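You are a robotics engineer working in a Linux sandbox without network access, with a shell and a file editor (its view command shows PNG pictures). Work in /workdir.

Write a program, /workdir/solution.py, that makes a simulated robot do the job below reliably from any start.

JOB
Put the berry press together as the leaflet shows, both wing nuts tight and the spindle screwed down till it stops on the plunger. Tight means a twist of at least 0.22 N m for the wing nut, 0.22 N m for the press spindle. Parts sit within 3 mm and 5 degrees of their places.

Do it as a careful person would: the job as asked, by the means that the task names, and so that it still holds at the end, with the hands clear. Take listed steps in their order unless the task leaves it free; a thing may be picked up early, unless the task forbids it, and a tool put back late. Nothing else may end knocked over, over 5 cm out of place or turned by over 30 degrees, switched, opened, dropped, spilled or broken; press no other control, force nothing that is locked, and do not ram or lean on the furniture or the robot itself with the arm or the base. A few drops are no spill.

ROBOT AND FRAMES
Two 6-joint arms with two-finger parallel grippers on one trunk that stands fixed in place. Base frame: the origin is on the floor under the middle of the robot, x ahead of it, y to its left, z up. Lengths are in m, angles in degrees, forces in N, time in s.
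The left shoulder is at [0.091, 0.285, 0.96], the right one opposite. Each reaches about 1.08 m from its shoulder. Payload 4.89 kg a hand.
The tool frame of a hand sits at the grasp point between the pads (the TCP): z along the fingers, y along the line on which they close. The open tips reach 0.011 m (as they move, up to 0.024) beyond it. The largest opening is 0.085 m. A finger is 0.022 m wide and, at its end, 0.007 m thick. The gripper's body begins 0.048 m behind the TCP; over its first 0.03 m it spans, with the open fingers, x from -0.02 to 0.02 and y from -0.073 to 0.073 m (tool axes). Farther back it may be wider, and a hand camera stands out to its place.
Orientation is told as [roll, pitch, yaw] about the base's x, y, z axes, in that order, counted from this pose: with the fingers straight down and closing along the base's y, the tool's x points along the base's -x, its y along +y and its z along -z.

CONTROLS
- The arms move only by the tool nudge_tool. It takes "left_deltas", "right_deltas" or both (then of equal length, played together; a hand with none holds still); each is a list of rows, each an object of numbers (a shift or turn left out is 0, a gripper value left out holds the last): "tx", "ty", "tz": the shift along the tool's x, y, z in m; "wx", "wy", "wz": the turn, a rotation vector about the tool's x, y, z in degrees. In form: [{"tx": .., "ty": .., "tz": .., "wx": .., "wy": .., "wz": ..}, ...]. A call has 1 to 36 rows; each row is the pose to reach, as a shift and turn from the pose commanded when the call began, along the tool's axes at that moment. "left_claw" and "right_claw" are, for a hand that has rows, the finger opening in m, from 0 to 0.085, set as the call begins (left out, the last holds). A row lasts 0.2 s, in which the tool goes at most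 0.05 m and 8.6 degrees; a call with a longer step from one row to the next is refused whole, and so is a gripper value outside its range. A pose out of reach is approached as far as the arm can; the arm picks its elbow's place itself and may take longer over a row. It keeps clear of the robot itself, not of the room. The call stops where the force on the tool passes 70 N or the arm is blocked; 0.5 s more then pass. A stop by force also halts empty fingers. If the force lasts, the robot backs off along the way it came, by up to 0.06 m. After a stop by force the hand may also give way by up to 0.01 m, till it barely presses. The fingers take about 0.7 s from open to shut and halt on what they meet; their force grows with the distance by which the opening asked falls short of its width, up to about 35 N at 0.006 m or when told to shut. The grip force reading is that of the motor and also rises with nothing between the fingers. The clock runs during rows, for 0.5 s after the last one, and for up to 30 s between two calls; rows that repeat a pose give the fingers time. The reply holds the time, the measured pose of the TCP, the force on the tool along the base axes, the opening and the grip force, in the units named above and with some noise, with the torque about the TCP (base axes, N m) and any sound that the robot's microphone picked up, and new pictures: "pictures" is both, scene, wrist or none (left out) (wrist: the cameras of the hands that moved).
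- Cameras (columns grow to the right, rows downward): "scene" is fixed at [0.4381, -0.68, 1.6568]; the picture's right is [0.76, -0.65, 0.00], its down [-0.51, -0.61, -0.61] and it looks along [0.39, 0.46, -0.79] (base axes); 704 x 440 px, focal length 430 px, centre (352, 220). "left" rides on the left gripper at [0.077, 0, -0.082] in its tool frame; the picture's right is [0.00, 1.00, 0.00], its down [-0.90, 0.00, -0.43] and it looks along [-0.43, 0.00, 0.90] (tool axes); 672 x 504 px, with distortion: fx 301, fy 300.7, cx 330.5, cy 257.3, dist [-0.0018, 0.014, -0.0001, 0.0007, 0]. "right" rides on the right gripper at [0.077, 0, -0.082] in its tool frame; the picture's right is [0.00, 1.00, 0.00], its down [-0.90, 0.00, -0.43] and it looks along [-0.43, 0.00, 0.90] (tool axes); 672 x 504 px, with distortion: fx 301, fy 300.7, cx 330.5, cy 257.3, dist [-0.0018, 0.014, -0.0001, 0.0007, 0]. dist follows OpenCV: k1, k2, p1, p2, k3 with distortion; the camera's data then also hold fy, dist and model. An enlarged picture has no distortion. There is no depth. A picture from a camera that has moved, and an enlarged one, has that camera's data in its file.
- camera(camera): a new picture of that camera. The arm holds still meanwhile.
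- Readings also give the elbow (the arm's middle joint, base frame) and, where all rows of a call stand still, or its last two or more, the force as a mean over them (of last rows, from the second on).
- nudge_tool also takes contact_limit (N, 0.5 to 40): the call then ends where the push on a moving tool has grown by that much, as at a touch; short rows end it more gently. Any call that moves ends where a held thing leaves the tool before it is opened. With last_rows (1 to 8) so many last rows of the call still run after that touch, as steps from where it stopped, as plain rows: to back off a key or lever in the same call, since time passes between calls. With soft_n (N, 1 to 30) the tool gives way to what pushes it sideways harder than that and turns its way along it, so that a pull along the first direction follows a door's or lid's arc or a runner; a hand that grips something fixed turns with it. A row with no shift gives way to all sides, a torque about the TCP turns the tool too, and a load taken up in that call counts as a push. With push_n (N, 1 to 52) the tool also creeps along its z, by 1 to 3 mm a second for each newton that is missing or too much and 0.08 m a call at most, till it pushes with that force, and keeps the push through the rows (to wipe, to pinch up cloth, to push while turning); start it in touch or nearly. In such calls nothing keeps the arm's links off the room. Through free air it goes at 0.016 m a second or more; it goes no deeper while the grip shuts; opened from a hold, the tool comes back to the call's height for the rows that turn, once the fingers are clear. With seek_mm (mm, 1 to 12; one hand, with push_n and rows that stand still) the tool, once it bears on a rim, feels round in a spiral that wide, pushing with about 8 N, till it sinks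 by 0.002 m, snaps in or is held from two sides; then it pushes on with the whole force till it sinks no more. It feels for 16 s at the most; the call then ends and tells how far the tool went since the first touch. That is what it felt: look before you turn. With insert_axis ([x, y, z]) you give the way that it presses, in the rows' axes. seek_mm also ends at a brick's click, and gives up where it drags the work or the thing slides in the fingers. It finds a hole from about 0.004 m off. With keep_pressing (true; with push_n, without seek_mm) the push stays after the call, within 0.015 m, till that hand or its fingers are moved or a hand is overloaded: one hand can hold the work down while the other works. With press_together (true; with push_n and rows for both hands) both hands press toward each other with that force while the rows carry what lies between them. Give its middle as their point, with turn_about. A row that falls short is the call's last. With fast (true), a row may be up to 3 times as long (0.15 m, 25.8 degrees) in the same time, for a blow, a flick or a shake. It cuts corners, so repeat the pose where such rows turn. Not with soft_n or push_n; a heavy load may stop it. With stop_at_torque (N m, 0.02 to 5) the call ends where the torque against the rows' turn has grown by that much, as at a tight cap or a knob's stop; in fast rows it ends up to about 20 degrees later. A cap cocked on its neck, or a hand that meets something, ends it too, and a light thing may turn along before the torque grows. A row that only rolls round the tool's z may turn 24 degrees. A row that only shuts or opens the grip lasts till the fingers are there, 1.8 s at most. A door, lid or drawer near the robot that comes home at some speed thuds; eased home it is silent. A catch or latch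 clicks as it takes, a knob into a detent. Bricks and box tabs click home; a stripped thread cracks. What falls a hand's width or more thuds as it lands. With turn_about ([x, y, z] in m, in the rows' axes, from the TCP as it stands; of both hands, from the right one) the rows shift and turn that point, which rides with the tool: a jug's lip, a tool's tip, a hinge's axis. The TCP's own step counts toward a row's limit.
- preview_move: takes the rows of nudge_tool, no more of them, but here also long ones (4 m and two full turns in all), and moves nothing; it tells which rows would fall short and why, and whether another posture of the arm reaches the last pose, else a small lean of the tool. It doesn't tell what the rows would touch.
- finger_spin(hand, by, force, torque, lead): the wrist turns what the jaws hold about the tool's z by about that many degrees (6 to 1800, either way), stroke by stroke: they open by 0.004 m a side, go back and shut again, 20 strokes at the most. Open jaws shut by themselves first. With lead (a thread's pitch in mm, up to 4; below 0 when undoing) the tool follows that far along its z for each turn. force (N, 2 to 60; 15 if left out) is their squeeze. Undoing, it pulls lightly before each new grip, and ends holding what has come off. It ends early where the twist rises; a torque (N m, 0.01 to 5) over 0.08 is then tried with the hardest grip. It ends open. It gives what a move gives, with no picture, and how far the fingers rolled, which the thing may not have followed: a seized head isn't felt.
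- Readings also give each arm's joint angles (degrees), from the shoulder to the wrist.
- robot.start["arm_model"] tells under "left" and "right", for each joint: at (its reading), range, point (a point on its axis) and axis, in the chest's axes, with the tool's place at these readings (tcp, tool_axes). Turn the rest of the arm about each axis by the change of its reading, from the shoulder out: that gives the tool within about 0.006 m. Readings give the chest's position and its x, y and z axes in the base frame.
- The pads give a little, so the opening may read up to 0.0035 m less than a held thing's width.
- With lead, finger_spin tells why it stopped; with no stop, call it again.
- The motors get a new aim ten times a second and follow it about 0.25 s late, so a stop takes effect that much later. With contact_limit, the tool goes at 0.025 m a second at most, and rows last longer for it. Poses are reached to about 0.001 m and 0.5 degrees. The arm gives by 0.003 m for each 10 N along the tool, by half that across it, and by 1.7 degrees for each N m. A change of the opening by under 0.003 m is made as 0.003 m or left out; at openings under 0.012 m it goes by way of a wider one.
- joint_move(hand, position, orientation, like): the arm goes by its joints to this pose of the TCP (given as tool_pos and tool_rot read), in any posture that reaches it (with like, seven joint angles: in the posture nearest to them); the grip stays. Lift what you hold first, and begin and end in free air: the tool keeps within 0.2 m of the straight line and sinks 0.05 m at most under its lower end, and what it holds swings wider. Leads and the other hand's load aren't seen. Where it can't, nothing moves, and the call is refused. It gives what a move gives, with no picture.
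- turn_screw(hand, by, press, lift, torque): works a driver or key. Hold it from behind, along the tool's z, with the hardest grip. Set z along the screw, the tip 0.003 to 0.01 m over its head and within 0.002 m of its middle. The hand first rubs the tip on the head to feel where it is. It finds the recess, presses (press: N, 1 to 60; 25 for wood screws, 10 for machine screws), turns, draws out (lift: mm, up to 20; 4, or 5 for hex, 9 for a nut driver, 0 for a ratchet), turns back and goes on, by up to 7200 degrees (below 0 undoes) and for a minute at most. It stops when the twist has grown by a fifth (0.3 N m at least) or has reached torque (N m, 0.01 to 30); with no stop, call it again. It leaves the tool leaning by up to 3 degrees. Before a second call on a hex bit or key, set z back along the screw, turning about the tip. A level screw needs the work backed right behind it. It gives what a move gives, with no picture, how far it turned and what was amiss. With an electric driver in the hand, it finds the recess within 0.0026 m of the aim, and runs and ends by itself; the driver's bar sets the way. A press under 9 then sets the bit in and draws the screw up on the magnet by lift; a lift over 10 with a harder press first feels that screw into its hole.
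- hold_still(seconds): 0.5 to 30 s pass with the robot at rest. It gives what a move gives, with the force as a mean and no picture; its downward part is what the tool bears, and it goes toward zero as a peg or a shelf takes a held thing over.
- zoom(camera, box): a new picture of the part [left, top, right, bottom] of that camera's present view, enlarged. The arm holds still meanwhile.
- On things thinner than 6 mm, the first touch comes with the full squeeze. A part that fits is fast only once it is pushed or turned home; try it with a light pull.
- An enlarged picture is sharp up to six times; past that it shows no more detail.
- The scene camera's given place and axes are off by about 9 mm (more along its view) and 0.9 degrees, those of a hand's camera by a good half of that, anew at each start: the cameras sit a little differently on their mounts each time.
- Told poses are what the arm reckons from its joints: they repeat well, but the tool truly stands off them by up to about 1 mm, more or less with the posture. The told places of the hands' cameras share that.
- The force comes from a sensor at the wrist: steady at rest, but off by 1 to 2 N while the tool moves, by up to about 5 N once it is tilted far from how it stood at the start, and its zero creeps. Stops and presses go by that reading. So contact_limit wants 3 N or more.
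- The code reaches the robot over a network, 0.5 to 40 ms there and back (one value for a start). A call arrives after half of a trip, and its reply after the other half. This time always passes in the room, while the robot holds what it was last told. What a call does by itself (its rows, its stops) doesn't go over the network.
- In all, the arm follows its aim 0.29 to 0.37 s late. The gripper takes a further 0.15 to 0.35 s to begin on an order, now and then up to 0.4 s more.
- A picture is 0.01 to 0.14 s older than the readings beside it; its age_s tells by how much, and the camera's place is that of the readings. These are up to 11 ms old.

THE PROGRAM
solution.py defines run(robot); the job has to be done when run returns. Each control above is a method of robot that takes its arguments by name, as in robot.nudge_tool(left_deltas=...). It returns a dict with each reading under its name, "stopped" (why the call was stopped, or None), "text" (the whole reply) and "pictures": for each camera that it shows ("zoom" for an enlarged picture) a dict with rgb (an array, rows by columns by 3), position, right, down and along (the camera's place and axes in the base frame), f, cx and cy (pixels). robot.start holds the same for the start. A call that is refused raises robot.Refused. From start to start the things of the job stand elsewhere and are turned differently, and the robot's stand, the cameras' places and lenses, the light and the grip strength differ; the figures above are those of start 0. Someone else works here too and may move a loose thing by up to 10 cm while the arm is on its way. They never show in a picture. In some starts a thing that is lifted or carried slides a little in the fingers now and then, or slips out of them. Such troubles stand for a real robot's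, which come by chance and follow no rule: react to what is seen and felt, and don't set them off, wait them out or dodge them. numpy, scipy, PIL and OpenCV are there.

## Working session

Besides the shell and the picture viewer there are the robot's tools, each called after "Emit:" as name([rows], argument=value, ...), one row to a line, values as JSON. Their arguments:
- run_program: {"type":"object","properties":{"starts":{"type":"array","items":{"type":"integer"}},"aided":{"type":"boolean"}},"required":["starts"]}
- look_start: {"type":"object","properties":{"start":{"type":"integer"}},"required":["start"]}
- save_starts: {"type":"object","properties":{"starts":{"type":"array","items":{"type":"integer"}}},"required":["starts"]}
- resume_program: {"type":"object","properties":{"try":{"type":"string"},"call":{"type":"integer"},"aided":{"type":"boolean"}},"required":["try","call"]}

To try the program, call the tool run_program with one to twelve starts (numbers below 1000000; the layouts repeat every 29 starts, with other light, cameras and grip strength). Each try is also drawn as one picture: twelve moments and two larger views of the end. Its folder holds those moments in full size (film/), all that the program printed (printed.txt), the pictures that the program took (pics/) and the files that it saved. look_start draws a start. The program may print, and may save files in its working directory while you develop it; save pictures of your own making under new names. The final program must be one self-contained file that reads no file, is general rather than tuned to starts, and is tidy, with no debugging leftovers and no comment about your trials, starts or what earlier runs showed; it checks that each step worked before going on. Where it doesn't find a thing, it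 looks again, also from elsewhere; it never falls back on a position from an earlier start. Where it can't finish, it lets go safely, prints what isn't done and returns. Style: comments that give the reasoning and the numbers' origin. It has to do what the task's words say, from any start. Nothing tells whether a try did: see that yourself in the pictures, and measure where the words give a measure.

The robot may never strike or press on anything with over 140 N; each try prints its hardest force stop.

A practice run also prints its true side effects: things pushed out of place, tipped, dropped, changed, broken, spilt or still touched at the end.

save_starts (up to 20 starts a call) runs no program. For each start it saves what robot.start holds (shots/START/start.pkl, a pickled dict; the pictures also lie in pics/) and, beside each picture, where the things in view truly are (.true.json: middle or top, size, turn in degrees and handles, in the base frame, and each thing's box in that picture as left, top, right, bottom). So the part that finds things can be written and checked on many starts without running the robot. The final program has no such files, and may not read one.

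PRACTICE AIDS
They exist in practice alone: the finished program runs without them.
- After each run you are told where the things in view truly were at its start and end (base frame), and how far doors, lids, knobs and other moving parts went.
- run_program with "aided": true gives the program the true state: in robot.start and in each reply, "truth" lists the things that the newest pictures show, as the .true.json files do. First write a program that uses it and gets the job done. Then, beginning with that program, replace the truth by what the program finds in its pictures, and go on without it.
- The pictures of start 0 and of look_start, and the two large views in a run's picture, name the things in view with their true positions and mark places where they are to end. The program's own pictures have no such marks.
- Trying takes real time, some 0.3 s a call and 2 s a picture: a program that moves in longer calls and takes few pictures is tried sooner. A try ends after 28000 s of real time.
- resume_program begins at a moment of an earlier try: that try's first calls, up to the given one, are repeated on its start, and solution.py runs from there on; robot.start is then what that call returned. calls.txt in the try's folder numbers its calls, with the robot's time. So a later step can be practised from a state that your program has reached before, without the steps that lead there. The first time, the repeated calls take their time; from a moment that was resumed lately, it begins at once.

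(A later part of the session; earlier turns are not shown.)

```bash
cd /workdir; cat src/p4*.py src/p5*.py
```

```text
# ------------------------------------------------------------------------------------------------ finding by colour

CELL = 2 * MM
MAP_X, MAP_Y = np.arange(0.50, 1.20, CELL), np.arange(-1.0, 0.70, CELL)     # all that the two arms can reach
MAP = np.stack(np.meshgrid(MAP_X, MAP_Y, [0.0], indexing='ij'), -1)[:, :, 0]


def cell_of(points):
    """The map's cell under each point, as a pair of indices."""
    cells = np.clip(((points - MAP[0, 0]) / CELL).round().astype(int)[..., :2], 0, np.array(MAP.shape[:2]) - 1)
    return cells[..., 0], cells[..., 1]


def open_share(view, things=()):
    """0 where a picture shows the hand or one of the things, else 1."""
    mask = np.ones(view.rgb.shape[:2], 'f4')
    for solids, T in (view.hand, *things):
        for solid in solids:
            corners = carry(T, solid.corners)
            if ((corners - view.eye) @ view.pose[:3, 2]).min() > -20 * MM:
                cv2.fillConvexPoly(mask, cv2.convexHull(view.pixels(corners).astype('i4')), 0)
    return cv2.erode(mask, np.ones((9, 9)))


def wood_colour(views, table):
    """The table's hue to this camera: it is what most of the surface in reach shows."""
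    hues = []
    for view in views:
        at = view.pixels(MAP[75:275:5, 125:725:5] + table * UP)
        hues.append(sample(view.colour, at)[view.inside(at) & (sample(open_share(view), at) > 0.5)][:, :2])
    hues = np.vstack(hues)
    return np.median(hues[(hues[:, 0] < 0.6) & (hues[:, 1] > 0.25)], 0)


def plan_view(views, tone, height, things=(), scant=0.001):
    """The tone that the views agree on at one height, as a map; things at other heights smear out.

    Steep views count most. Where they count little more than `scant` in all, the map fades.
    """
    total, weight = np.zeros(MAP.shape[:2], 'f4'), np.full(MAP.shape[:2], scant, 'f4')
    for view in views:
        at = view.pixels(MAP + height * UP)
        steep = -unit(MAP + height * UP - view.eye)[..., 2]
        share = view.inside(at) * sample(open_share(view, things), at) * steep ** 4
        total += share * sample(view.tone(tone), at)
        weight += share
    return total / weight


def stencil(look, yaw):
    """A filter that gives the mean tone on a shape less a multiple of that around it."""
    ticks = np.arange(-look.size // 2, look.size // 2 + 1) * CELL / MM
    a, b = np.meshgrid(ticks, ticks, indexing='ij')
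    c, s, _ = toward(yaw)
    x, y = c * a + s * b, c * b - s * a
    on, off = look.shape(x, y), look.surround(x, y) & ~look.shape(x, y)
    return (on / on.sum() - look.strict * off / off.sum()).astype('f4')


def disc(radius, hole=0.0):
    return lambda x, y: (np.hypot(x, y) <= radius) & (np.hypot(x, y) >= hole)


def best_match(chart, look, allowed=True):
    """Where a shape fits a map best: its score, and a pose at height 0."""
    best = (-1.0, np.eye(4))
    for yaw in look.yaws:
        scores = np.where(allowed, cv2.filter2D(chart, -1, stencil(look, yaw)), -1)
        cell = np.unravel_index(scores.argmax(), scores.shape)
        if scores[cell] > best[0]:
            best = (scores[cell], pose(MAP[cell], yaw * UP))
    return best


def stave_row(x, y):
    return (abs(x) < 3 * SLOT_PITCH) & (abs(x % SLOT_PITCH - SLOT_PITCH / 2) < 6) & (abs(y) < 11)


# How a part shows from above: its tone, the heights in mm at which that shows, its shape and its surround (tests of
# x and y in mm), the reach of both, the least score that counts, how much the tone counts against it in the surround
# (more for small parts, which a corner of the leaflet would mimic), and the turns to try.
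Look = namedtuple('Look', 'tone heights shape surround size least strict yaws', defaults=(1, [0]))
LOOKS = {
    'pan': Look('red', [55], disc(116), disc(135), 135, 0.35),
    'rack': Look('oak', [70, 100], stave_row, lambda x, y: (abs(x) < 140) & (abs(y) < 24), 145, 0.12,
                 yaws=range(84, 97, 2)),
    'crossbar': Look('red', [BAR_HEIGHT], lambda x, y: (abs(x) < 114) & (abs(y) < 15) & (np.hypot(x, y) > 14),
                     lambda x, y: (abs(x) < 130) & (abs(y) < 30), 135, 0.3, yaws=range(0, 180, 3)),
    'hoop': Look('metal', [HOOP_HEIGHT], disc(69, 46), disc(80, 35), 80, 0.3),
    'plunger': Look('metal', [PLUNGER_HEIGHT], disc(20), disc(34), 35, 0.25),
    'spindle': Look('metal', [SPINDLE_FOOT + SPINDLE_LENGTH], disc(11), disc(30), 30, 0.1, strict=2),
    'wing nut': Look('metal', [NUT_RADIUS + 3], disc(17), disc(40), 40, 0.1, strict=2.5),
}


def spot(views, name, table, allowed=True, things=()):
    """The rough pose of a part that stands on the table, or None; what the known things cover is left out."""
    look = LOOKS[name]
    chart = np.mean([plan_view(views, look.tone, table + h * MM, things, 0.15) for h in look.heights], 0)
    score, T = best_match(chart.astype('f4'), look, allowed)
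    spot.score = score  #dev
    return shifted(T, table * UP) if score > look.least else None




def postures(kind, rough):
    """The poses in which a part that was set down may be resting where it was spotted."""
    if kind == 'wing nut':
        # On its barrel, with the wings level or with one of them on the table (17.5 degrees); or standing.
        lying = [rough @ spin(yaw) @ NUT_LYING @ spin(roll) for yaw in range(0, 360, 12) for roll in (0, 17.5, -17.5)]
        return lying + [rough @ spin(yaw) for yaw in range(0, 180, 10)]
    if kind == 'spindle':
        return [shifted(rough, SPINDLE_FOOT * MM * UP) @ spin(yaw) for yaw in range(90, 270, 6)]
    return [rough @ spin(yaw) for yaw in ((0, -2, 2) if kind == 'crossbar' else (0,))]


# ------------------------------------------------------------------------------------------------ fallen parts

TONES = {'stave': {'oak'}, 'hoop': {'metal', 'oak'}, 'plunger': {'oak', 'metal'}, 'crossbar': {'red'},
         'wing nut': {'metal'}, 'spindle': {'metal', 'oak'}, 'pan': {'red'}, 'leaflet': {'metal', 'oak', 'red'}}


def likely_poses(solids, grid, score, count):
    """Unlike poses at which a part fills the best scores of a grid, each with its merit, the best first.

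    Of many random poses the best 400 are bettered by ever smaller random steps.
    """
    random, cell = np.random.default_rng(0), grid[1, 0, 0, 0] - grid[0, 0, 0, 0]
    middle, size = middle_of(solids), radius_of(solids)
    body, padded = filling(solids, 120) - middle, np.pad(score, 1, constant_values=-1)

    def merit(turns, places, points=body):
        cells = (places[:, None] + points @ turns.transpose(0, 2, 1) - grid[0, 0, 0]) / cell + 1.5
        cells = np.clip(cells.astype(int), 0, np.array(padded.shape) - 1)
        # Seen from above, a part seems to reach higher than it does; so of two equal poses the lower one wins.
        return padded[tuple(cells.T)].mean(0) - (places[:, 2] - grid[0, 0, 0, 2])

    chances = np.maximum(score.ravel(), 0).astype(float) ** 2 + 1e-12
    turns = Rotation.from_quat(random.normal(size=(60000, 4))).as_matrix()
    places = grid.reshape(-1, 3)[random.choice(len(chances), len(turns), p=chances / chances.sum())]
    places = places - np.einsum('nij,nj->ni', turns, random.choice(body, len(turns)))
    best = merit(turns, places, body[:30]).argsort()[-400:]
    turns, places = turns[best], places[best]
    merits = merit(turns, places)
    for step in np.geomspace(size / 4, cell / 4, 250):
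        jog = random.normal(0, step, (2, *places.shape)) * random.random((2, len(places), 1))
        tried = turns @ Rotation.from_rotvec(1.5 * jog[0] / size).as_matrix(), places + jog[1]
        new = merit(*tried)
        better = new > merits
        turns[better], places[better], merits[better] = tried[0][better], tried[1][better], new[better]
    found = []
    for k in merits.argsort()[::-1]:
        T = pose(places[k], turns[k])
        if len(found) < count and all(abs(carry(T, body) - carry(S, body)).max() > size / 6 for _, S in found):
            found.append((merits[k], T))
    return [(worth, T @ pose(-middle)) for worth, T in found]


def best_fit(views, solids, guesses, things, table):
    """Fits guesses at a part's pose to the edges, then variants of the best one; gives a quality and a pose."""
    random, size, body = np.random.default_rng(0), radius_of(solids), filling(solids, 200)
    centre = pose(body.mean(0))                             # turning about it keeps shift and turn apart
    ball = carry(guesses[0], middle_of(solids) + lattice([-size] * 3, [1.1 * size] * 3, size / 4).reshape(-1, 3))
    before = {view: [thing for thing in things if hidden(ball, view.eye, [thing], 5 * MM).any()] for view in views}
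    # Quarter turns after which the part covers much of itself: the colours alone can't tell those poses apart.
    twins = [centre @ pose(turn=R) @ inv(centre) for R in Rotation.create_group('O').as_matrix()]
    twins = [T for T in twins if within(solids, carry(T, body)).mean() > 0.4]

    def edges_of(view, T):
        points, tangents = visible_edges(view, solids, T @ inv(centre), before[view])
        return points - centre[:3, 3], tangents

    def fit(guess):
        T = guess @ centre
        for shift, turn in ((4 * MM, 10), (2 * MM, 5)):
            T, quality, _ = fit_edges(views, edges_of, T, [shift] * 3 + [turn] * 3, reach=shift)
        shown, T = sum(len(edges_of(view, T)[0]) for view in views), T @ inv(centre)
        shown /= 1 + sum(len(visible_edges(view, solids, T)[0]) for view in views)
        sunk = table - carry(T, corners_of(solids))[:, 2].min()
        # Few edges fit by chance more easily, no part lies in the table, and most land the right way up.
        return quality * shown ** 0.25 - 0.03 * max(sunk / MM - 2, 0) + 0.02 * T[2, 2], T

    best = max(map(fit, guesses), key=first)
    for _ in range(3):
        jogs = [pose(random.normal(0, size / 8, 3), random.normal(0, 12, 3)) for _ in range(16)]
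        variants = twins + [centre @ jog @ inv(centre) for jog in jogs]
        last, best = best, max([best] + [fit(best[1] @ T) for T in variants], key=first)
        if best[0] < last[0] + 0.02 and best[0] > 0.5:
            break
    return best

# ------------------------------------------------------------------------------------------------ the arms

ROW_KEYS = ('tx', 'ty', 'tz', 'wx', 'wy', 'wz')
ROW_SHIFT, ROW_TURN, ROW_ROLL = 35 * MM, 8.0, 20.0          # a little under what a row may do
CAMERA = pose(np.array([76.88, -0.1, -81.56]) * MM, np.array([Y, [-.902, 0, -.431], [-.431, 0, .902]]).T)
UPPER_ARM, FOREARM, WRIST_SIDE, WRIST_AHEAD, WRIST_TO_TCP = 0.425, 0.392, 0.134, 0.1, 0.242    # from arm_model
STRETCH = 0.807                     # shoulder to wrist with the elbow still bent by 18 degrees
WIDE_OPEN = 85 * MM
ROLL_LIMIT = 168                    # the last joint stops at 172


def leaned(yaw, lean=0.0, heading=0.0):
    """A tool orientation: turned by yaw, then with the fingers swung by `lean` toward the bearing `heading`."""
    return pose(turn=lean * toward(heading - 90)) @ spin(yaw) @ DOWN


@lru_cache(maxsize=None)
def hand_skin(opening_mm):
    return np.vstack([skin(gripper(opening_mm)[:6], 4 * MM), skin(gripper(opening_mm)[6:], 7 * MM)])


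class Arm:
    """One arm: what it can reach, its motions and its camera."""

    def __init__(self, robot, side):
        self.robot, self.side = robot, side
        self.sign = 1 if side == 'right' else -1
        self.base = np.array([0.06, -0.42 * self.sign, robot.start['chest position'][2]])
        self.mount, self.wood, self.biases = np.zeros(6), None, []
        self.level = 0.0                    # added to all heights, so that both arms agree about the table's
        self.read(robot.start)
        self.aim = self.pose                # the pose last commanded

    def read(self, reply):
        value = lambda name: np.array(reply[f'{self.side}_{name}'], float)
        turn = Rotation.from_euler('xyz', value('tool_rot'), degrees=True).as_matrix()
        self.told = pose(value('tool_pos'), turn) @ DOWN
        self.width, self.force, self.torque = float(value('width')), value('ft_force'), value('wrist_torque')
        self.stopped = reply['stopped']
        self.reply = reply  #dev

    @property
    def pose(self):
        """The tool's pose; its told place is off by up to 1 mm against the steadier one told with the pictures."""
        return shifted(self.told, (np.mean(self.biases, 0) if self.biases else 0) + self.level * UP)

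    def heading(self, point):
        return bearing(point - self.base)

    def wrist(self, at, fingers):
        """The direction of the arm's plane, the wrist's outer joint, and the axis of that joint."""
        outer = at - WRIST_TO_TCP * fingers
        aside = np.degrees(np.arcsin(min(1.0, WRIST_SIDE / flat_distance(outer, self.base))))
        ahead = toward(self.heading(outer) - self.sign * aside)
        return ahead, outer, unit(cross(fingers, cross(UP, ahead)))

    def posture(self, T):
        """How far the arm is stretched at a tool pose, and the angle of its last joint."""
        ahead, outer, axis = self.wrist(T[:3, 3], T[:3, 2])
        inner = outer - WRIST_AHEAD * axis - self.base
        roll = np.degrees(np.arctan2(cross(axis, T[:3, 0]) @ T[:3, 2], -axis @ T[:3, 0]))
        return np.hypot(inner @ ahead, inner[2]), roll

    def reaches(self, T):
        stretch, roll = self.posture(T)
        ahead, _, axis = self.wrist(T[:3, 3], T[:3, 2])
        # The wrist is singular when the fingers point across the arm's plane.
        return 0.3 < stretch < STRETCH and abs(roll) < ROLL_LIMIT and abs(cross(UP, ahead) @ T[:3, 2]) < 0.85

    def rolled(self, at, fingers, roll):
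        """The tool pose with the last joint at the angle `roll`."""
        _, _, axis = self.wrist(at, fingers)
        x = -pose(turn=-roll * fingers)[:3, :3] @ axis
        return pose(at, np.array([x, cross(fingers, x), fingers]).T)

    def line(self, a, b, shift=ROW_SHIFT, turn=ROW_TURN):
        """Poses along the straight way from a to b, turning so that the last joint stays inside its range."""
        rolls = self.posture(a)[1], self.posture(b)[1]
        sweep = np.hypot(abs(rolls[1] - rolls[0]) + abs(self.heading(a[:3, 3]) - self.heading(b[:3, 3])),
                         angle_between(a[:3, 2], b[:3, 2]))
        count = int(max(np.linalg.norm(b[:3, 3] - a[:3, 3]) / shift, sweep / turn)) + 1
        mix = lambda u, v, k: u + (v - u) * k / count
        while True:
            poses = [self.rolled(mix(a[:3, 3], b[:3, 3], k), unit(mix(a[:3, 2], b[:3, 2], k)), mix(*rolls, k))
                     for k in range(count + 1)]
            if max(np.linalg.norm(rotvec(inv(u) @ v)) for u, v in zip(poses, poses[1:])) <= turn:
                return poses[1:]
            count += 1 + count // 5

    def body(self, T, opening, load=None):
        """Balls (middles, radii) that cover the hand, its load, the wrist and the forearm."""
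        ahead, outer, axis = self.wrist(T[:3, 3], T[:3, 2])
        inner = outer - WRIST_AHEAD * axis
        root = inner - self.sign * WRIST_SIDE * cross(UP, ahead)
        span = min(np.linalg.norm(root - self.base), UPPER_ARM + FOREARM - MM)
        along = (span ** 2 + UPPER_ARM ** 2 - FOREARM ** 2) / (2 * span)
        out = unit(root - self.base)
        elbow = self.base + along * out + np.sqrt(UPPER_ARM ** 2 - along ** 2) * cross(out, cross(UP, ahead))
        links = np.vstack([np.linspace(a, b, n) for a, b, n in
                           ((outer + 0.04 * T[:3, 2], outer, 2), (outer, inner, 4), (inner, root, 5), (root, elbow, 12))])
        points = hand_skin(round(opening / MM))
        points = carry(T, points if load is None else np.vstack([points, load]))
        return np.vstack([points, links]), np.r_[np.zeros(len(points)), np.full(len(links), 55 * MM)]

    def play(self, poses, claw=None, **options):
        """One call of nudge_tool, a row for each pose."""
        rows, turn = [], np.zeros(3)
        for T in poses:
            step, last = inv(self.aim) @ T, turn
            turn = rotvec(step)
            if np.linalg.norm(turn - last) > 180:           # past half a revolution the turn goes on counting
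                turn = turn - 360 * unit(turn)
            rows.append(dict(zip(ROW_KEYS, map(float, np.r_[step[:3, 3], turn]))))
        call = {f'{self.side}_deltas': rows}
        if claw is not None:
            call[f'{self.side}_claw'] = float(np.clip(claw, 0, WIDE_OPEN))
        self.read(self.robot.nudge_tool(**call, **options))
        self.aim = self.pose if self.stopped else poses[-1]
        log_arm(self, poses[-1], claw, options)  #dev

    def follow(self, poses, claw=None, **options):
        """Plays any number of poses; tells whether it got through without a stop."""
        poses = poses + poses[-1:]                          # the repeated row lets the arm catch up
        for first in range(0, len(poses), 36):
            self.play(poses[first:first + 36], claw, **options)
            if self.stopped:
                return False
        # Rows count from the pose last commanded, which is not told. Reckoning it from the rows drifts, and the
        # measured pose scatters about it by 0.3 mm: halfway between the two is better than either. A miss far
        # beyond that scatter means that the reckoning was lost while something held the hand.
        miss = inv(self.aim) @ self.pose
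        share = 1.0 if np.linalg.norm(miss[:3, 3]) > 1.3 * MM else 0.5
        self.aim = self.aim @ pose(miss[:3, 3] * share, rotvec(miss) * share)
        return True

    def move(self, T, claw=None, shift=ROW_SHIFT, **options):
        return self.follow(self.line(self.aim, T, shift), claw, **options)

    def settle(self, T, within=0.6 * MM):
        """Closes in on a pose in free air; the joints stick a little, so that may take a few goes."""
        for _ in range(3):
            miss = inv(self.pose) @ T
            if np.linalg.norm(miss[:3, 3]) < within and np.linalg.norm(rotvec(miss)) < 0.6:
                break
            self.move(T)

    def roll(self, by, step=ROW_ROLL, pitch=0.0, **options):
        """Rolls the tool about its fingers, clockwise as seen from the wrist, and follows a thread of that pitch."""
        angles = np.linspace(0, by, int(abs(by) / step) + 2)[1:]
        return self.follow([self.aim @ pose(a / 360 * pitch * UP, a * UP) for a in angles], **options)

    def claw(self, opening):
        """Opens or shuts the fingers; a lone row that stands still lasts till they are there."""
        self.play([self.aim], opening)

    def twist(self):
        """The twist about the vertical. A seated thread makes it chatter, so this is the middle one of five."""
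        readings = []
        for _ in range(5):
            self.read(self.robot.hold_still(seconds=0.5))
            readings.append(self.torque[2])
        log('twist', readings)  #dev
        return np.median(readings)

    def look(self, target=None, radius=None):
        """A picture from where the hand is: the whole view, or enlarged about a ball at `target`."""
        if target is None:
            picture = self.robot.camera(camera=self.side)['pictures'][self.side]
        else:
            x, y, depth = carry(inv(self.pose @ CAMERA @ pose(self.mount[:3], self.mount[3:])), target)
            half = np.clip(301 * radius / depth * np.sqrt(1 + (x * x + y * y) / depth ** 2), 42, 252)
            u = np.clip(330.5 + 301 * x / depth, half * 4 / 3, 672 - half * 4 / 3)
            v = np.clip(257.3 + 301 * y / depth, half, 504 - half)
            box = [int(k) for k in (u - half * 4 / 3, v - half, u + half * 4 / 3, v + half)]
            picture = self.robot.zoom(camera=self.side, box=box)['pictures']['zoom']
        before = self.pose
        self.biases = self.biases[-7:] + [picture['position'] - carry(self.told, CAMERA[:3, 3])]
        self.aim = shifted(self.aim, (self.pose - before)[:3, 3])
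        picture['position'] = picture['position'] + self.level * UP
        view = View(picture, (gripper(round(max(self.width, 0) / MM))[:7], self.pose), self.mount, self.wood)
        keep(self, picture, view)  #dev
        return view
```

```bash
cd /workdir; cat src/p6*.py
```

```text
# ------------------------------------------------------------------------------------------------ the bench

class Bench:
    """What is known about the table and the things on it, and how the hands get about among them."""

    def __init__(self, robot):
        self.left, self.right = Arm(robot, 'left'), Arm(robot, 'right')
        self.table, self.top = None, None       # the table's height, and the map's cells that belong to it
        self.things = {}                        # name: (solids, pose)
        self.busy = self.left                   # the arm that is over the table

    def at(self, name):
        return self.things[name][1]

    def place(self, name, T):
        self.things[name] = (self.things[name][0] if name in self.things else SOLIDS[kind_of(name)], T)

    def middle(self, name):
        solids, T = self.things[name]
        return carry(T, middle_of(solids))

    def others(self, *names):
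        return [thing for name, thing in self.things.items() if name not in names]

    def gap(self, arm, T, opening, load=None, ignore=()):
        return least_gap(*arm.body(T, opening, load), self.others(*ignore))

    def free(self, arm, poses, opening, need, load=None, ignore=()):
        return all(arm.reaches(T) for T in poses) and all(self.gap(arm, T, opening, load, ignore) > need for T in poses)

    def waypoints(self, arm, start, goal, span):
        """Columns of poses over and round both ends of a way, and round the pan, which is what most ways pass.

        Gives the poses, and which pairs of them may be joined: in a column, on a level, or near the same end.
        """
        a, b = start[:3, 3], goal[:3, 3]
        near = [(0, 0), (0.07, 0), (0.14, 0), (0.07, 70), (0.07, -70), (0.07, 140), (0.07, -140)]
        columns = [(p + r * toward(arm.heading(p) + 180 + aside), share) for p, share in ((a, 0), (b, 1)) for r, aside in near]
        if 'pan' in self.things:
            pan = self.at('pan')[:3, 3]
            ring = [pan + (PAN_RADIUS * MM + span + 20 * MM) * toward(bearing(b - pan) + k) for k in range(0, 360, 30)]
            columns += [(p, flat_distance(p, a) / (flat_distance(p, a) + flat_distance(p, b))) for p in ring]
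        low, high = sorted((a[2], b[2]))
        levels = np.r_[low + np.array([0, 15, 30, 55, 85, 120, 160, 205, 255, 310, 370]) * MM, high + np.array([0, 25]) * MM]
        levels = levels[levels < max(high + MM, arm.base[2] + 0.28)]
        rolls = arm.posture(start)[1], arm.posture(goal)[1]
        nodes = [(start, 0, a[2], 0), (goal, len(near), b[2], 1)]
        for (k, (p, share)), z in product(enumerate(columns), levels):
            fingers = unit(start[:3, 2] * (1 - share) + goal[:3, 2] * share)
            T = arm.rolled([*p[:2], z], fingers, rolls[0] * (1 - share) + rolls[1] * share)
            if arm.reaches(T):
                nodes.append((T, k, z, share))
        poses, column, level, share = (np.array(values) for values in zip(*nodes))
        same = lambda values: values[:, None] == values
        joined = same(column) | same(level) | same(share)
        joined[0, 1] = joined[1, 0] = True
        return poses, joined

    def hazard(self):
        """How bad it is to lose a part over each cell of the map: on other things, into the pan, or off the table."""
        ramp = lambda distance, safe: np.clip(1 - distance / safe, 0, 1)
        pan = flat_distance(MAP, self.at('pan')[:3, 3])
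        return 3 * ramp(self.room(), 50 * MM) + 15 * ramp(self.room(*self.things), 60 * MM) \
            + 8 * (pan < PAN_RADIUS * MM + 10 * MM) + 20 * (pan < 50 * MM)

    def route(self, arm, start, goal, opening, load=None):
        """Rows along the cheapest free way from start to goal, or None.

        A load is carried low and over bare table, where a fall does the least harm. The legs are only checked for
        room once they are part of the cheapest way.
        """
        span = 0.08 if load is None else flat_distance(carry(goal, load), goal[:3, 3]).max()
        poses, joined = self.waypoints(arm, start, goal, span)
        turns = np.einsum('aij,bij->ab', poses[:, :3, :3], poses[:, :3, :3])
        costs = np.hypot(np.linalg.norm(poses[:, None, :3, 3] - poses[:, :3, 3], axis=-1), 0.05 * np.sqrt(abs(3 - turns)))
        if load is not None:
            places = np.array([[*carry(T, load.mean(0))[:2], carry(T, load)[:, 2].min()] for T in poses])
            on_way = np.linspace(places[:, None], places[None], 9)[1::2]
            costs *= 1 + (self.hazard()[cell_of(on_way)] + (on_way[..., 2] - self.table) / 0.06).mean(0)
        costs = np.where(joined, costs + 0.04, np.inf)      # each corner costs a little
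        ends = [(T[:3, 3], self.gap(arm, T, opening, load) - 1.5 * MM) for T in (start, goal)]

        def toll(T):
            """What it costs to pass a pose. A hand that sets out or ends close to something may be as close nearby."""
            gap = self.gap(arm, T, opening, load) if arm.posture(T)[0] < STRETCH + 5 * MM else -np.inf
            wanted = min(12 * MM, *(least + np.linalg.norm(T[:3, 3] - p) / 25 for p, least in ends))
            return 0 if gap > wanted else 0.5 if gap > min(4 * MM, *(least for _, least in ends)) else np.inf

        checked = {0, 1}
        for _ in range(1500):
            lengths, before = dijkstra(costs, indices=0, return_predecessors=True)
            if np.isinf(lengths[1]):
                break
            path = [1]
            while path[0] != 0:
                path.insert(0, int(before[path[0]]))
            legs = list(zip(path, path[1:]))
            new = next((item for item in path + legs if item not in checked), None)
            if new is None:                                 # the arm lags and would cut the corners, so it rests a row
                load is not None and log('   way', len(checked), '%.2f' % lengths[1], *[(poses[i][:3, 3] * 1000).round() for i in path])  #dev
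                return [T for i, j in legs for T in arm.line(poses[i], poses[j]) + [poses[j]]][:-1]
            checked.add(new)
            if new in legs:
                line, most = arm.line(poses[new[0]], poses[new[1]], 8 * MM, 6.0), 0
                for T in line[4::8] + line:                 # a coarse look first finds most obstacles sooner
                    most = max(most, toll(T))
                    if np.isinf(most):
                        break
                costs[new] += most
            else:
                costs[:, new] += toll(poses[new])
        return None

    def travel(self, arm, goal, opening=None, load=None):
        """Takes the hand to a pose; tells whether there was a free way. Only one arm is over the table at a time."""
        if self.busy not in (arm, None):
            other, self.busy = self.busy, None
            self.park(other)
        self.busy = arm
        # The fingers are slow, so they narrow before the way and widen after it.
        if opening is not None and opening < arm.width - 3 * MM:
            arm.claw(opening)
        rows = self.route(arm, arm.aim, goal, max(arm.width, 0), load)
        if rows is None:
            log('no route', show(arm.pose), show(goal))  #dev
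            return False
        if not arm.follow(rows):
            raise Trouble(f'the {arm.side} arm was stopped: {arm.stopped}')
        if opening is not None and opening > arm.width + 3 * MM:
            arm.claw(opening)
        return True

    def park(self, arm):
        """Takes a hand out of the other's way, to its own side in front of the table."""
        rest = shifted(DOWN, [0.42, -0.62 * arm.sign, arm.base[2] - 0.02])
        if np.linalg.norm((arm.pose - rest)[:3, 3]) > 20 * MM and not self.travel(arm, rest):
            raise Trouble(f'the {arm.side} arm found no way back')

    def survey(self, arm):
        """Two rows of overlapping pictures of the arm's half of the table, from 0.1 m over the shoulders."""
        views = []
        lanes = np.arange(-0.68, 0, 0.22) if arm is self.right else np.arange(0.44, -0.1, -0.22)
        for x, lean, ys in ((0.72, 0, lanes), (0.80, 15, lanes[::-1])):
            for y in ys:
                goal = shifted(leaned(0, lean), [x, y, arm.base[2] + 0.1])
                if self.travel(arm, goal, WIDE_OPEN):
                    views.append(arm.look())
        return views

    def chart_table(self, views):
        """The table is the largest patch of wood in sight, and square to the robot; what is large and pale on it is the leaflet."""
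        def patches(tone, least_width):
            solid = cv2.morphologyEx((plan_view(views, tone, self.table) > 0.6).astype('u1'), cv2.MORPH_OPEN,
                                     np.ones((round(least_width / CELL),) * 2))
            count, labels = cv2.connectedComponents(solid)
            return [labels == k for k in range(1, count)]

        wood = max(patches('table', 30 * MM), key=np.sum)
        front = np.median(MAP_X[wood.argmax(0)][wood.any(0)])
        right, left = (np.median(MAP_Y[::way][wood[:, ::way].argmax(1)][wood.any(1)]) for way in (1, -1))
        self.top = (MAP[..., 0] > front) & (MAP[..., 1] > right) & (MAP[..., 1] < left)
        outline = block((front / MM, MAP_X[-1] / MM), (right / MM, left / MM), (-60, 0))
        self.things['table'] = ([outline], pose(self.table * UP))
        inner = cv2.erode(self.top.astype('u1'), np.ones((25, 25))) > 0
        pale = sorted((MAP[patch & inner][:, :2] for patch in patches('metal', 38 * MM)), key=len, reverse=True)
        pale = [p for p in pale if len(p) * CELL ** 2 > 0.003 and flat_distance(p.mean(0), pale[0].mean(0)) < 0.35]
        if pale:
            # The leaflet stands 0.26 m high and leans away; a wall on its foot line is on the safe side.
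            hull = cv2.approxPolyDP(cv2.convexHull((np.vstack(pale) / MM).astype('f4')), 4, True)
            self.things['leaflet'] = ([Solid(hull[:, 0], 0, 260)], pose(self.table * UP))

    def room(self, *ignore):
        """For each cell of the map, how far it is from the table's edge and from all that stands on the table."""
        vacant = self.top.astype('u1')
        for solids, T in self.others('table', *ignore):
            for solid in solids:
                cells = (carry(T, solid.corners) - MAP[0, 0])[:, 1::-1] / CELL
                cv2.fillConvexPoly(vacant, cv2.convexHull(cells.round().astype('i4')), 0)
        return cv2.distanceTransform(vacant, cv2.DIST_L2, 5) * CELL

    def viewpoint(self, arm, target, distance, yaw, lean, heading):
        """The tool pose that shows the target 16 degrees over the picture's middle, well clear of the fingers."""
        T = leaned(yaw, lean, heading)
        sight = (T @ CAMERA @ pose(turn=16 * X))[:3, 2]
        return shifted(T, target - distance * sight - carry(T, CAMERA[:3, 3]))

    def viewpoints(self, arm, target, distance):
        """Poses to look at a target from, the steepest first; each from another side than the one before."""
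        heading = arm.heading(target)
        for lean in (0, 12, 24, 36, 48):
            for roll in (0, 70, -70, 140, -140):
                for farther in (0, 0.05, 0.1, 0.15):
                    T = self.viewpoint(arm, target, distance + farther, heading + roll, lean, heading)
                    if self.free(arm, [T], WIDE_OPEN, 20 * MM):
                        yield T
                        break

    def circle(self, arm, target, distance):
        """Takes the camera round a target, stopping at up to six places that see it from well different sides."""
        heading = arm.heading(target)
        for roll, lean, aside in ((-150, 0, 0), (-75, 25, -70), (0, 0, 0), (0, 35, 0), (75, 25, 70), (150, 0, 0)):
            for more, farther in product((0, 10, 20, 30), (0, 0.05, 0.1)):
                swing = lean * toward(heading + aside) + more * toward(heading)
                T = self.viewpoint(arm, target, distance + farther, heading + roll, np.linalg.norm(swing), bearing(swing))
                if self.free(arm, [T], WIDE_OPEN, 20 * MM) and self.travel(arm, T, WIDE_OPEN):
                    yield
                    break

    def calibrate(self, arm, edges_of, guess, height, radius, yaws, signed):
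        """Finds how the camera sits on the hand, from pictures of one thing from several sides; gives its pose."""
        target, views, singles = guess[:3, 3] + height * UP, [], []
        for _ in self.circle(arm, target, 0.26):
            view = arm.look(target, radius + 15 * MM)
            rough = scan_edges([view], edges_of, [guess @ spin(a) for a in yaws], square(24 * MM, 1.5 * MM), signed)
            T, quality, _ = fit_edges([view], edges_of, rough, [3 * MM] * 3 + [1, 1, 2], signed=signed)
            log('cal', view.n, show(T), round(quality, 2))  #dev
            if quality > 0.4:
                views.append(view)
                singles.append(T)
                guess, yaws = pose(guess[:3, 3], spin(bearing(T[:3, 0]))[:3, :3]), (0,)
        if len(views) < 4:
            raise Trouble(f'the {arm.side} camera could not be calibrated')
        # First make the single fits agree, then fit all edges together.
        marks = [edges_of(view, T)[0][::5] for view, T in zip(views, singles)]
        shown = [view.pixels(carry(T, points)) for view, T, points in zip(views, singles, marks)]
        scale = np.array([5 * MM] * 3 + [0.01, 0.01, 2] + MOUNT_DOUBT)

        def misses(z):
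            T = nudged(guess, z * scale, np.eye(3))
            for view in views:
                view.remount((z * scale)[6:])
            return np.concatenate([(v.pixels(carry(T, p)) - s).ravel() for v, p, s in zip(views, marks, shown)] + [z])

        step = least_squares(misses, np.zeros(12), loss='soft_l1').x * scale
        T, quality, arm.mount = fit_edges(views, edges_of, nudged(guess, step * [1, 1, 1, 0, 0, 1, 0, 0, 0, 0, 0, 0], np.eye(3)),
                                          [3 * MM] * 3 + [0, 0, 1], reach=1 * MM, mount=step[6:], signed=signed)
        log('calibrated', arm.side, show(T), round(quality, 2), arm.mount * [1e3, 1e3, 1e3, 1, 1, 1])  #dev
        if quality < 0.4:
            raise Trouble(f'the {arm.side} camera could not be calibrated')
        return T, views
```

```bash
cd /workdir; sed -n 1,290p src/p7*.py
```

```text
# ------------------------------------------------------------------------------------------------ finding the parts

FLAT = [2 * MM, 2 * MM, 0.3 * MM, 0, 0, 3]                  # the doubt about a part that rests on a known level,
ROLLING = [2 * MM, 2 * MM, 0.5 * MM, 3, 3, 3]               # about one that may have rolled or may lean,
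THREADED = [1 * MM, 1 * MM, 2 * MM, 0.5, 0.5, 3]            # about one on its thread,
GRIPPED = [1.2 * MM, 0.4 * MM, 0.4 * MM, 0.5, 0.7, 0.5]     # about one just gripped, in tool axes,
CARRIED = [0.4 * MM, 0.3 * MM, 1.0 * MM, 1.0, 1.0, 0.5]     # and about one carried since


class Eyes(Bench):
    """Finds the loose parts and measures where they are.

    A model in its right place has half or more of its edges on those of a picture, one in a wrong place a third or
    less; the bounds on quality lie between.
    """

    def __init__(self, robot):
        super().__init__(robot)
        self.fallen = {}                        # parts that may lie in any posture, with the pose they were meant for

    def close_up(self, arm, solids, T, margin):
        return arm.look(carry(T, middle_of(solids)), radius_of(solids) + margin)

    def refit(self, arm, name, span, doubt, yaws=(0,), least=0.35):
        """Measures a known part in a close-up, near where it is believed to be; tells whether it is there."""
        solids, T = self.things[name]
        view, middle = self.close_up(arm, solids, T, span + 4 * MM), self.middle(name)
        # A post's end is part of the pan's model and lies in a hole that the crossbar's lacks: they don't hide it.
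        others = self.others(name, 'table', *(('pan', 'crossbar') if name == 'post' else ()))
        edges_of = lambda v, S: visible_edges(v, solids, S, others)
        if len(edges_of(view, T)[0]) < 40:                  # it is hidden from here, so there is nothing to learn
            log('refit', name, view.n, 'hidden')  #dev
            return True
        guesses = [pose(middle, yaw * UP) @ shifted(T, -middle) for yaw in yaws]
        rough = scan_edges([view], edges_of, guesses, square(span, 1.25 * MM))
        S, quality, _ = fit_edges([view], edges_of, rough, doubt, reach=1.5 * MM)
        log('refit', name, view.n, show(S), 'moved', ((S - T)[:3, 3] * 1000).round(1), round(quality, 2))  #dev
        if quality > least:
            self.place(name, S)
        return quality > least

    def triangulate(self, arm, name, yaws=(0,)):
        """Measures a part under the upright hand from two sides: it lies where the two lines of sight cross."""
        weights, pulls = [], []
        for again in (False, True):
            if again:
                arm.roll(-120 if arm.posture(arm.aim)[1] < 40 else 120)
            if not self.refit(arm, name, 4 * MM, THREADED, yaws):
                raise Trouble(f'the {kind_of(name)} is not where it should be')
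            sight = unit(self.middle(name) - carry(arm.pose, CAMERA[:3, 3]))
            weights.append(np.eye(3) - np.outer(sight, sight))
            pulls.append(weights[-1] @ self.middle(name))
        self.place(name, shifted(self.at(name), np.linalg.solve(sum(weights), sum(pulls)) - self.middle(name)))
        log('   crossing', show(self.at(name)))  #dev

    def nearest(self, point):
        return min((self.right, self.left), key=lambda arm: flat_distance(point, arm.base))

    def spot(self, views, name, allowed=True):
        """Where the pictures suggest that a part stands, clear of all that is known; or None."""
        own = (name, 'block') if name == 'spindle' else (name,)
        return spot(views, kind_of(name), self.table, allowed & (self.room(*own) > 6 * MM), self.others('table', *own))

    def sight(self, name, distance=0.14):
        """Looks for a part that stands near where it was, from up to three sides; tells whether it is there."""
        solids, kind, last = self.things[name][0], kind_of(name), self.middle(name)
        arm, others = self.nearest(last), self.others(name, 'table')
        edges_of = lambda v, S: visible_edges(v, solids, S, others)
        for T in islice(self.viewpoints(arm, last, 0.16 + radius_of(solids)), 3):
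            if not self.travel(arm, T, WIDE_OPEN):
                continue
            rough = self.spot([arm.look()], name, flat_distance(MAP, last) < distance)
            if rough is None:
                continue
            guesses = postures(kind, rough)
            view = self.close_up(arm, solids, guesses[0], 15 * MM)
            T = scan_edges([view], edges_of, guesses, square(9 * MM, 1.5 * MM))
            T, quality, _ = fit_edges([view], edges_of, T, ROLLING if kind == 'wing nut' else FLAT)
            shown = len(edges_of(view, T)[0]) / (1 + len(visible_edges(view, solids, T)[0]))
            log('sight', name, view.n, show(rough)[:2], show(T), 'from last', ((rough[:3, 3] - last)[:2] * 1000).round(), round(quality, 2), round(shown, 2))  #dev
            if quality > 0.42 and shown > 0.6:
                self.place(name, T)
                return True
        return False

    def search(self, name, views):
        """Tries the likeliest places for a standing part in pictures of the table, till a close look confirms one."""
        allowed = True
        for _ in range(6):
            rough = self.spot(views, name, allowed)
            if rough is None:
                break
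            log('candidate', name, show(rough)[:2], round(spot.score, 2))  #dev
            self.place(name, postures(kind_of(name), rough)[0])
            if self.sight(name, 40 * MM):
                return True
            allowed = allowed & (flat_distance(MAP, rough[:3, 3]) > 40 * MM)
        return False

    def evidence(self, name, views, grid):
        """For each point of a grid, how strongly the pictures speak for (up to 1) or against the part being there.

        The part's tone is no news where it may belong to a known thing or to the floor, and another tone says
        nothing against a point that is hidden.
        """
        tones, points, pan = TONES[kind_of(name)], grid.reshape(-1, 3), self.at('pan')
        things = self.others(name, 'table', 'leaflet')
        alike = [(POSTS, pan)] + [self.things[other] for other in self.things
                                  if other != name and tones & TONES.get(kind_of(other), set())]
        votes, seen = [], np.zeros(len(points))
        for view in views:
            tone = np.max([view.tone(tone) for tone in tones], 0)
            if 'oak' in tones:                              # lit from straight above, oak is as pale as the table
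                tone = np.maximum(tone, view.tone('table') * (1 - open_share(view, [(PAN_INSIDE, pan)])))
            tone = cv2.medianBlur(tone.astype('f4'), 5)
            at = view.pixels(points).reshape(len(grid), -1, 2)
            clear = (view.inside(at) * sample(open_share(view), at)).ravel()
            behind = view.eye + (points - view.eye) * ((view.eye[2] - self.table) / (view.eye[2] - points[:, 2:]))
            news = sample(tone * open_share(view, alike), at).ravel() * self.top[cell_of(behind)]
            votes.append((clear * (news - 1.5 * (1 - sample(tone, at).ravel()))).astype('f4'))
            seen += clear
        score = np.sum(votes, 0) / np.maximum(seen, 3)
        # What is hidden is only worked out where that could turn the vote.
        open_vote = np.flatnonzero((score < 0) & (np.max(votes, 0) > 0.3))
        for view, vote in zip(views, votes):
            against = open_vote[vote[open_vote] < 0]
            vote[against[hidden(points[against], view.eye, things, 0)]] = 0
        score = np.maximum(np.sum(votes, 0) / np.maximum(seen, 3), -1)
        for solids, T in things:                            # the models lack the slots and sockets: a mild vote against
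            local, corners = carry(inv(T), points), corners_of(solids)
            near = np.flatnonzero(((local > corners.min(0)) & (local < corners.max(0))).all(1))
            score[near[within(solids, local[near])]] = -0.3
        return score.reshape(grid.shape[:3])

    def inspect(self, name, rough):
        """Looks at a place from all sides and fits the part there in whatever posture; gives a quality and a pose."""
        self.place(name, rough)
        solids, middle = self.things[name][0], self.middle(name)
        arm, radius = self.nearest(middle), radius_of(solids) + 20 * MM
        views = [arm.look(middle, radius) for _ in self.circle(arm, middle, 0.18 + radius)]
        if len(views) < 2:
            return 0.0, rough
        grid = lattice([*middle[:2] - radius, max(middle[2] - radius, self.table + MM)], middle + radius, radius / 35)
        guesses = [rough] + [T for _, T in likely_poses(solids, grid, self.evidence(name, views, grid), 16)]
        quality, T = best_fit(views, solids, guesses, self.others(name, 'table', 'leaflet'), self.table)
        log('inspect', name, views[0].n, len(views), show(rough)[:3], show(T), 'tilt %.0f' % angle_between(T[:3, 2], UP), round(quality, 2))  #dev
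        return quality, turned_over(solids, T) if kind_of(name) in ('stave', 'hoop') and T[2, 2] < 0 else T

    def hunt(self, name, views, low, high):
        """Looks for a part in any posture between two corners on the map; tells whether it was found."""
        solids, last = self.things[name]
        top = carry(last, corners_of(solids))[:, 2].max() + 20 * MM         # it has not fallen upward
        grid = lattice([*low[:2], self.table + 2 * MM], [*high[:2], top], 4 * MM)
        score = self.evidence(name, views, grid)
        # It may also have dropped into its place, where the colours show little of it.
        suspects = [(0.15, self.fallen[name])] if name in self.fallen else []
        for _ in range(3):
            suspects += likely_poses(solids, grid, score, 1)
            score[np.linalg.norm(grid - carry(suspects[-1][1], middle_of(solids)), axis=-1) < radius_of(solids)] = -1
        log('hunt', name, views[0].n, len(views), *[(round(float(m), 2), show(T)[:3]) for m, T in suspects])  #dev
        best = (0.45, None)
        for merit, rough in sorted(suspects, key=first, reverse=True):
            if merit > 0.05 and best[0] < 0.55:
                best = max(best, self.inspect(name, rough), key=first)
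        self.place(name, last if best[1] is None else best[1])
        if best[1] is not None:
            self.fallen.setdefault(name, last)
        return best[1] is not None

    def locate(self, name):
        """Measures a loose part afresh, as it may have been moved or have fallen; if need be all the table is searched."""
        if name not in self.fallen and (kind_of(name) == 'stave' or self.sight(name)):
            return                                          # a stave in its slot is measured from just over it
        under = np.array([*self.middle(name)[:2], self.table + 30 * MM])
        arm = self.nearest(under)
        views = [arm.look() for _ in self.circle(arm, under, 0.3)]
        if views and self.hunt(name, views, under - 0.22, under + 0.22):
            return
        views = self.survey(self.left) + self.survey(self.right)
        if not self.hunt(name, views, MAP[self.top].min(0), MAP[self.top].max(0)):
            raise Trouble(f'the {kind_of(name)} was not found')


# ------------------------------------------------------------------------------------------------ grips

class Grip:
    """A way to hold a part: the tool's pose in the part's frame.

    The point `at` (mm) comes to lie between the pads, `depth` mm behind their tips. At yaw 0 the fingers close
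    along the frame's y; `tilt` swings them about that line. `spare` is the gap at each pad before it shuts, and
    `cost` how many mm of room it is worth to use another grip.
    """

    def __init__(self, at, yaw, width, depth, tilt=0, aside=0, spare=5, frame=np.eye(4), cost=0.0, least=None,
                 feels=False):
        self.width, self.opening = width * MM, (width + 2 * spare) * MM
        self.least = (width - 4.5 if least is None else least) * MM      # the pads give by up to 3.5 mm
        self.pose = (frame @ pose(np.array(at) * MM) @ spin(yaw) @ DOWN @ pose(turn=tilt * Y)
                     @ pose([aside * MM, 0, depth * MM - tip_reach(self.width)]))
        self.cost, self.feels = cost + abs(tilt) / 5, feels

    def holds(self, arm):
        return self.least < arm.width < self.width + 4 * MM


def tilts(*angles):
    return [0] + [side * angle for angle in angles for side in (1, -1)]


def low_grip(frame, yaw, width, tilt, **more):
    """A grip on a small thing that lies at the origin of `frame`, with the pads 1 mm over that level.

    A tilted pad reaches down with one corner only, so that corner goes beside the thing's middle.
    """
    lean, aside = np.radians(abs(tilt)), np.sign(tilt) * min(8.0, abs(tilt) / 2.5)
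    height = 1 + (11 - abs(aside)) * np.sin(lean) + 2 * np.cos(lean)
    return Grip((0, 0, height), yaw, width, 2, tilt, aside, frame=frame, **more)


def nut_raises(T):
    """Grips across the wing tips of a nut on its side, leaning toward its top so that they still serve when it stands."""
    under = pose(T[:3, 3] - NUT_RADIUS * MM * UP, (bearing(T[:3, 2]) - 90) * UP) @ pose([0, WING_TIP * MM, 0])
    return [low_grip(inv(T) @ under, 90 * side, NUT_SPAN, side * tilt, cost=(abs(tilt - 25) - tilt) / 5, feels=True)
            for side in (1, -1) for tilt in (15, 25, 35, 45)]


# Grips on standing parts. The staves by the posts are held by their edges, as no finger fits between stave and post;
# the others by their faces, as no finger fits between two staves.
STAVE_EDGES = [Grip((0, 0, 86), yaw, 22, 10) for yaw in (0, 180)]
STAVE_FACES = [Grip((0, 0, 86), yaw, 12, 10, tilt, spare=4) for yaw in (90, -90) for tilt in tilts(10, 20, 30)]
HOOP_GRIPS = [Grip((0, 57.5, 8), yaw, 23, 6, frame=T) for T in all_round(np.eye(4)) for yaw in (0, 180)] + \
             [low_grip(T @ pose([0, 57.5 * MM, MM]), yaw, 23, tilt, cost=4)
              for T in all_round(np.eye(4)) for yaw in (0, 180) for tilt in tilts(15, 30)[1:]]
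PLUNGER_GRIPS = [Grip((0, 0, 104), yaw, 39.8, 10, tilt) for yaw in range(0, 360, 30) for tilt in tilts(15, 30)]
BAR_GRIPS = [Grip((0, 0, 8), yaw, 30, 5) for yaw in (0, 180)] + \
            [low_grip(pose((BAR_HEIGHT + 1) * MM * UP), yaw, 28, tilt, cost=2)
             for yaw in range(0, 360, 15) for tilt in tilts(15, 23, 30, 37, 45)]
NUT_GRIPS = [Grip((0, 0, 6), yaw, 2 * NUT_RADIUS, 3, spare=6) for yaw in (0, 180)]
HUB_GRIPS = [Grip((0, 0, 87), yaw, 22, 7, spare=8) for yaw in (0, 180)]
SPINDLE_GRIPS = HUB_GRIPS + [Grip((0, 0, 87), yaw, 22, 7, tilt)
                             for yaw in (22, -22, 158, 202) for tilt in tilts(10, 15, 20, 25, 30)[1:]]
STANDING_GRIPS = {
    'stave': STAVE_EDGES + STAVE_FACES, 'hoop': HOOP_GRIPS, 'plunger': PLUNGER_GRIPS, 'crossbar': BAR_GRIPS,
    'spindle': SPINDLE_GRIPS,
    'wing nut': [low_grip(pose(2 * MM * UP), yaw, 2 * NUT_RADIUS, tilt, spare=6)
                 for yaw in (0, 180) for tilt in tilts(15, 30)] +
                [Grip((0, 0, WING_TIP), yaw, NUT_SPAN, 8, tilt, cost=2)
                 for yaw in (90, -90) for tilt in tilts(15, 30, 45)]}

# Where a part can be held however it lies: the point between the pads, the line along which they close, the width.
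# For the nut these are its barrel and the pairs of opposite sides of its outline.
HOLDS = {
    'stave': [((0, 0, z), line, width) for z in (14, 32, 50, 68, 86) for line, width in ((X, 12), (Y, 22))],
    'hoop': [(57.5 * toward(a) + 7.5 * UP, toward(a), 23) for a in range(0, 360, 20)],
    'plunger': [((0, 0, z), toward(a), 37.6) for z in (45, 70, 95) for a in range(0, 180, 15)],
    'crossbar': [((x, 0, 7), Y, 30) for x in (0, 35, -35)] + [((x, 0, 7), UP, BAR_HEIGHT) for x in (30, -30)] +
                [((0, 0, 21), toward(a), 28) for a in range(0, 180, 30)],
    'spindle': [((0, 0, z), toward(a), width) for z, width in ((48, 13), (62, 13), (85, 22)) for a in range(0, 180, 15)],
    'wing nut': [((0, 0, 6), Y, 2 * NUT_RADIUS), ((0, 0, WING_TIP), X, NUT_SPAN), ((0, 0, 11.7), UP, 23.5)] +
                [((side * x, 0, z), (side * across, 0, along), width) for side in (1, -1)
                 for x, z, across, along, width in ((0.5, 15.5, -0.914, 0.407, 40.3), (-3, 14, -0.656, 0.755, 36.3))]}


def any_grips(kind, T, table):
    """Grips from above on a part in any pose, at the ten holds that lie most level; deep and wide ones cost least."""
    grips = []
    for at, line, width in sorted(HOLDS[kind], key=lambda hold: round(abs(T[2, :3] @ hold[1]), 2))[:10]:
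        point, line = carry(T, np.array(at) * MM), T[:3, :3] @ line
        if abs(line[2]) > 0.65:
            break
        # A nut rolls into place between level pads, and may turn between them to a narrower width.
        line, least = (unit(line * [1, 1, 0]), 10) if kind == 'wing nut' else (line, None)
        up = unit(UP - line * line[2])
        depths = {min(depth, (point[2] - table) / MM) for depth in (12, 9, 6, 3)}
        for depth in depths:
            frame = inv(T) @ pose(point - depth * MM * up, np.array([cross(line, up), line, up]).T)
            cost = max(depths) - depth + 5 * abs(line[2])
            grips += [low_grip(frame, yaw, width, tilt, spare=spare, least=least, cost=cost + 3 * (4 - spare))
                      for yaw, tilt, spare in product((0, 180), tilts(15, 30, 45, 55), (4, 2))]
    part = [(SOLIDS[kind], np.eye(4))]
    return [grip for grip in grips if least_gap(carry(grip.pose, hand_skin(round(grip.opening / MM))), 0, part) > 0.7 * MM]


# ------------------------------------------------------------------------------------------------ handling

# How far a part is lifted to clear its holder, and from how high it is set into one: a slot is 18 mm deep, the
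# spindle's block 36 mm.
LIFTS = {'stave': 28 * MM, 'spindle': 42 * MM, 'hoop': 20 * MM, 'plunger': 20 * MM, 'crossbar': 20 * MM,
         'wing nut': 20 * MM}
# Where a part is tried if it bears on a rim: two rings, spaced by about the play that the fits have.
```

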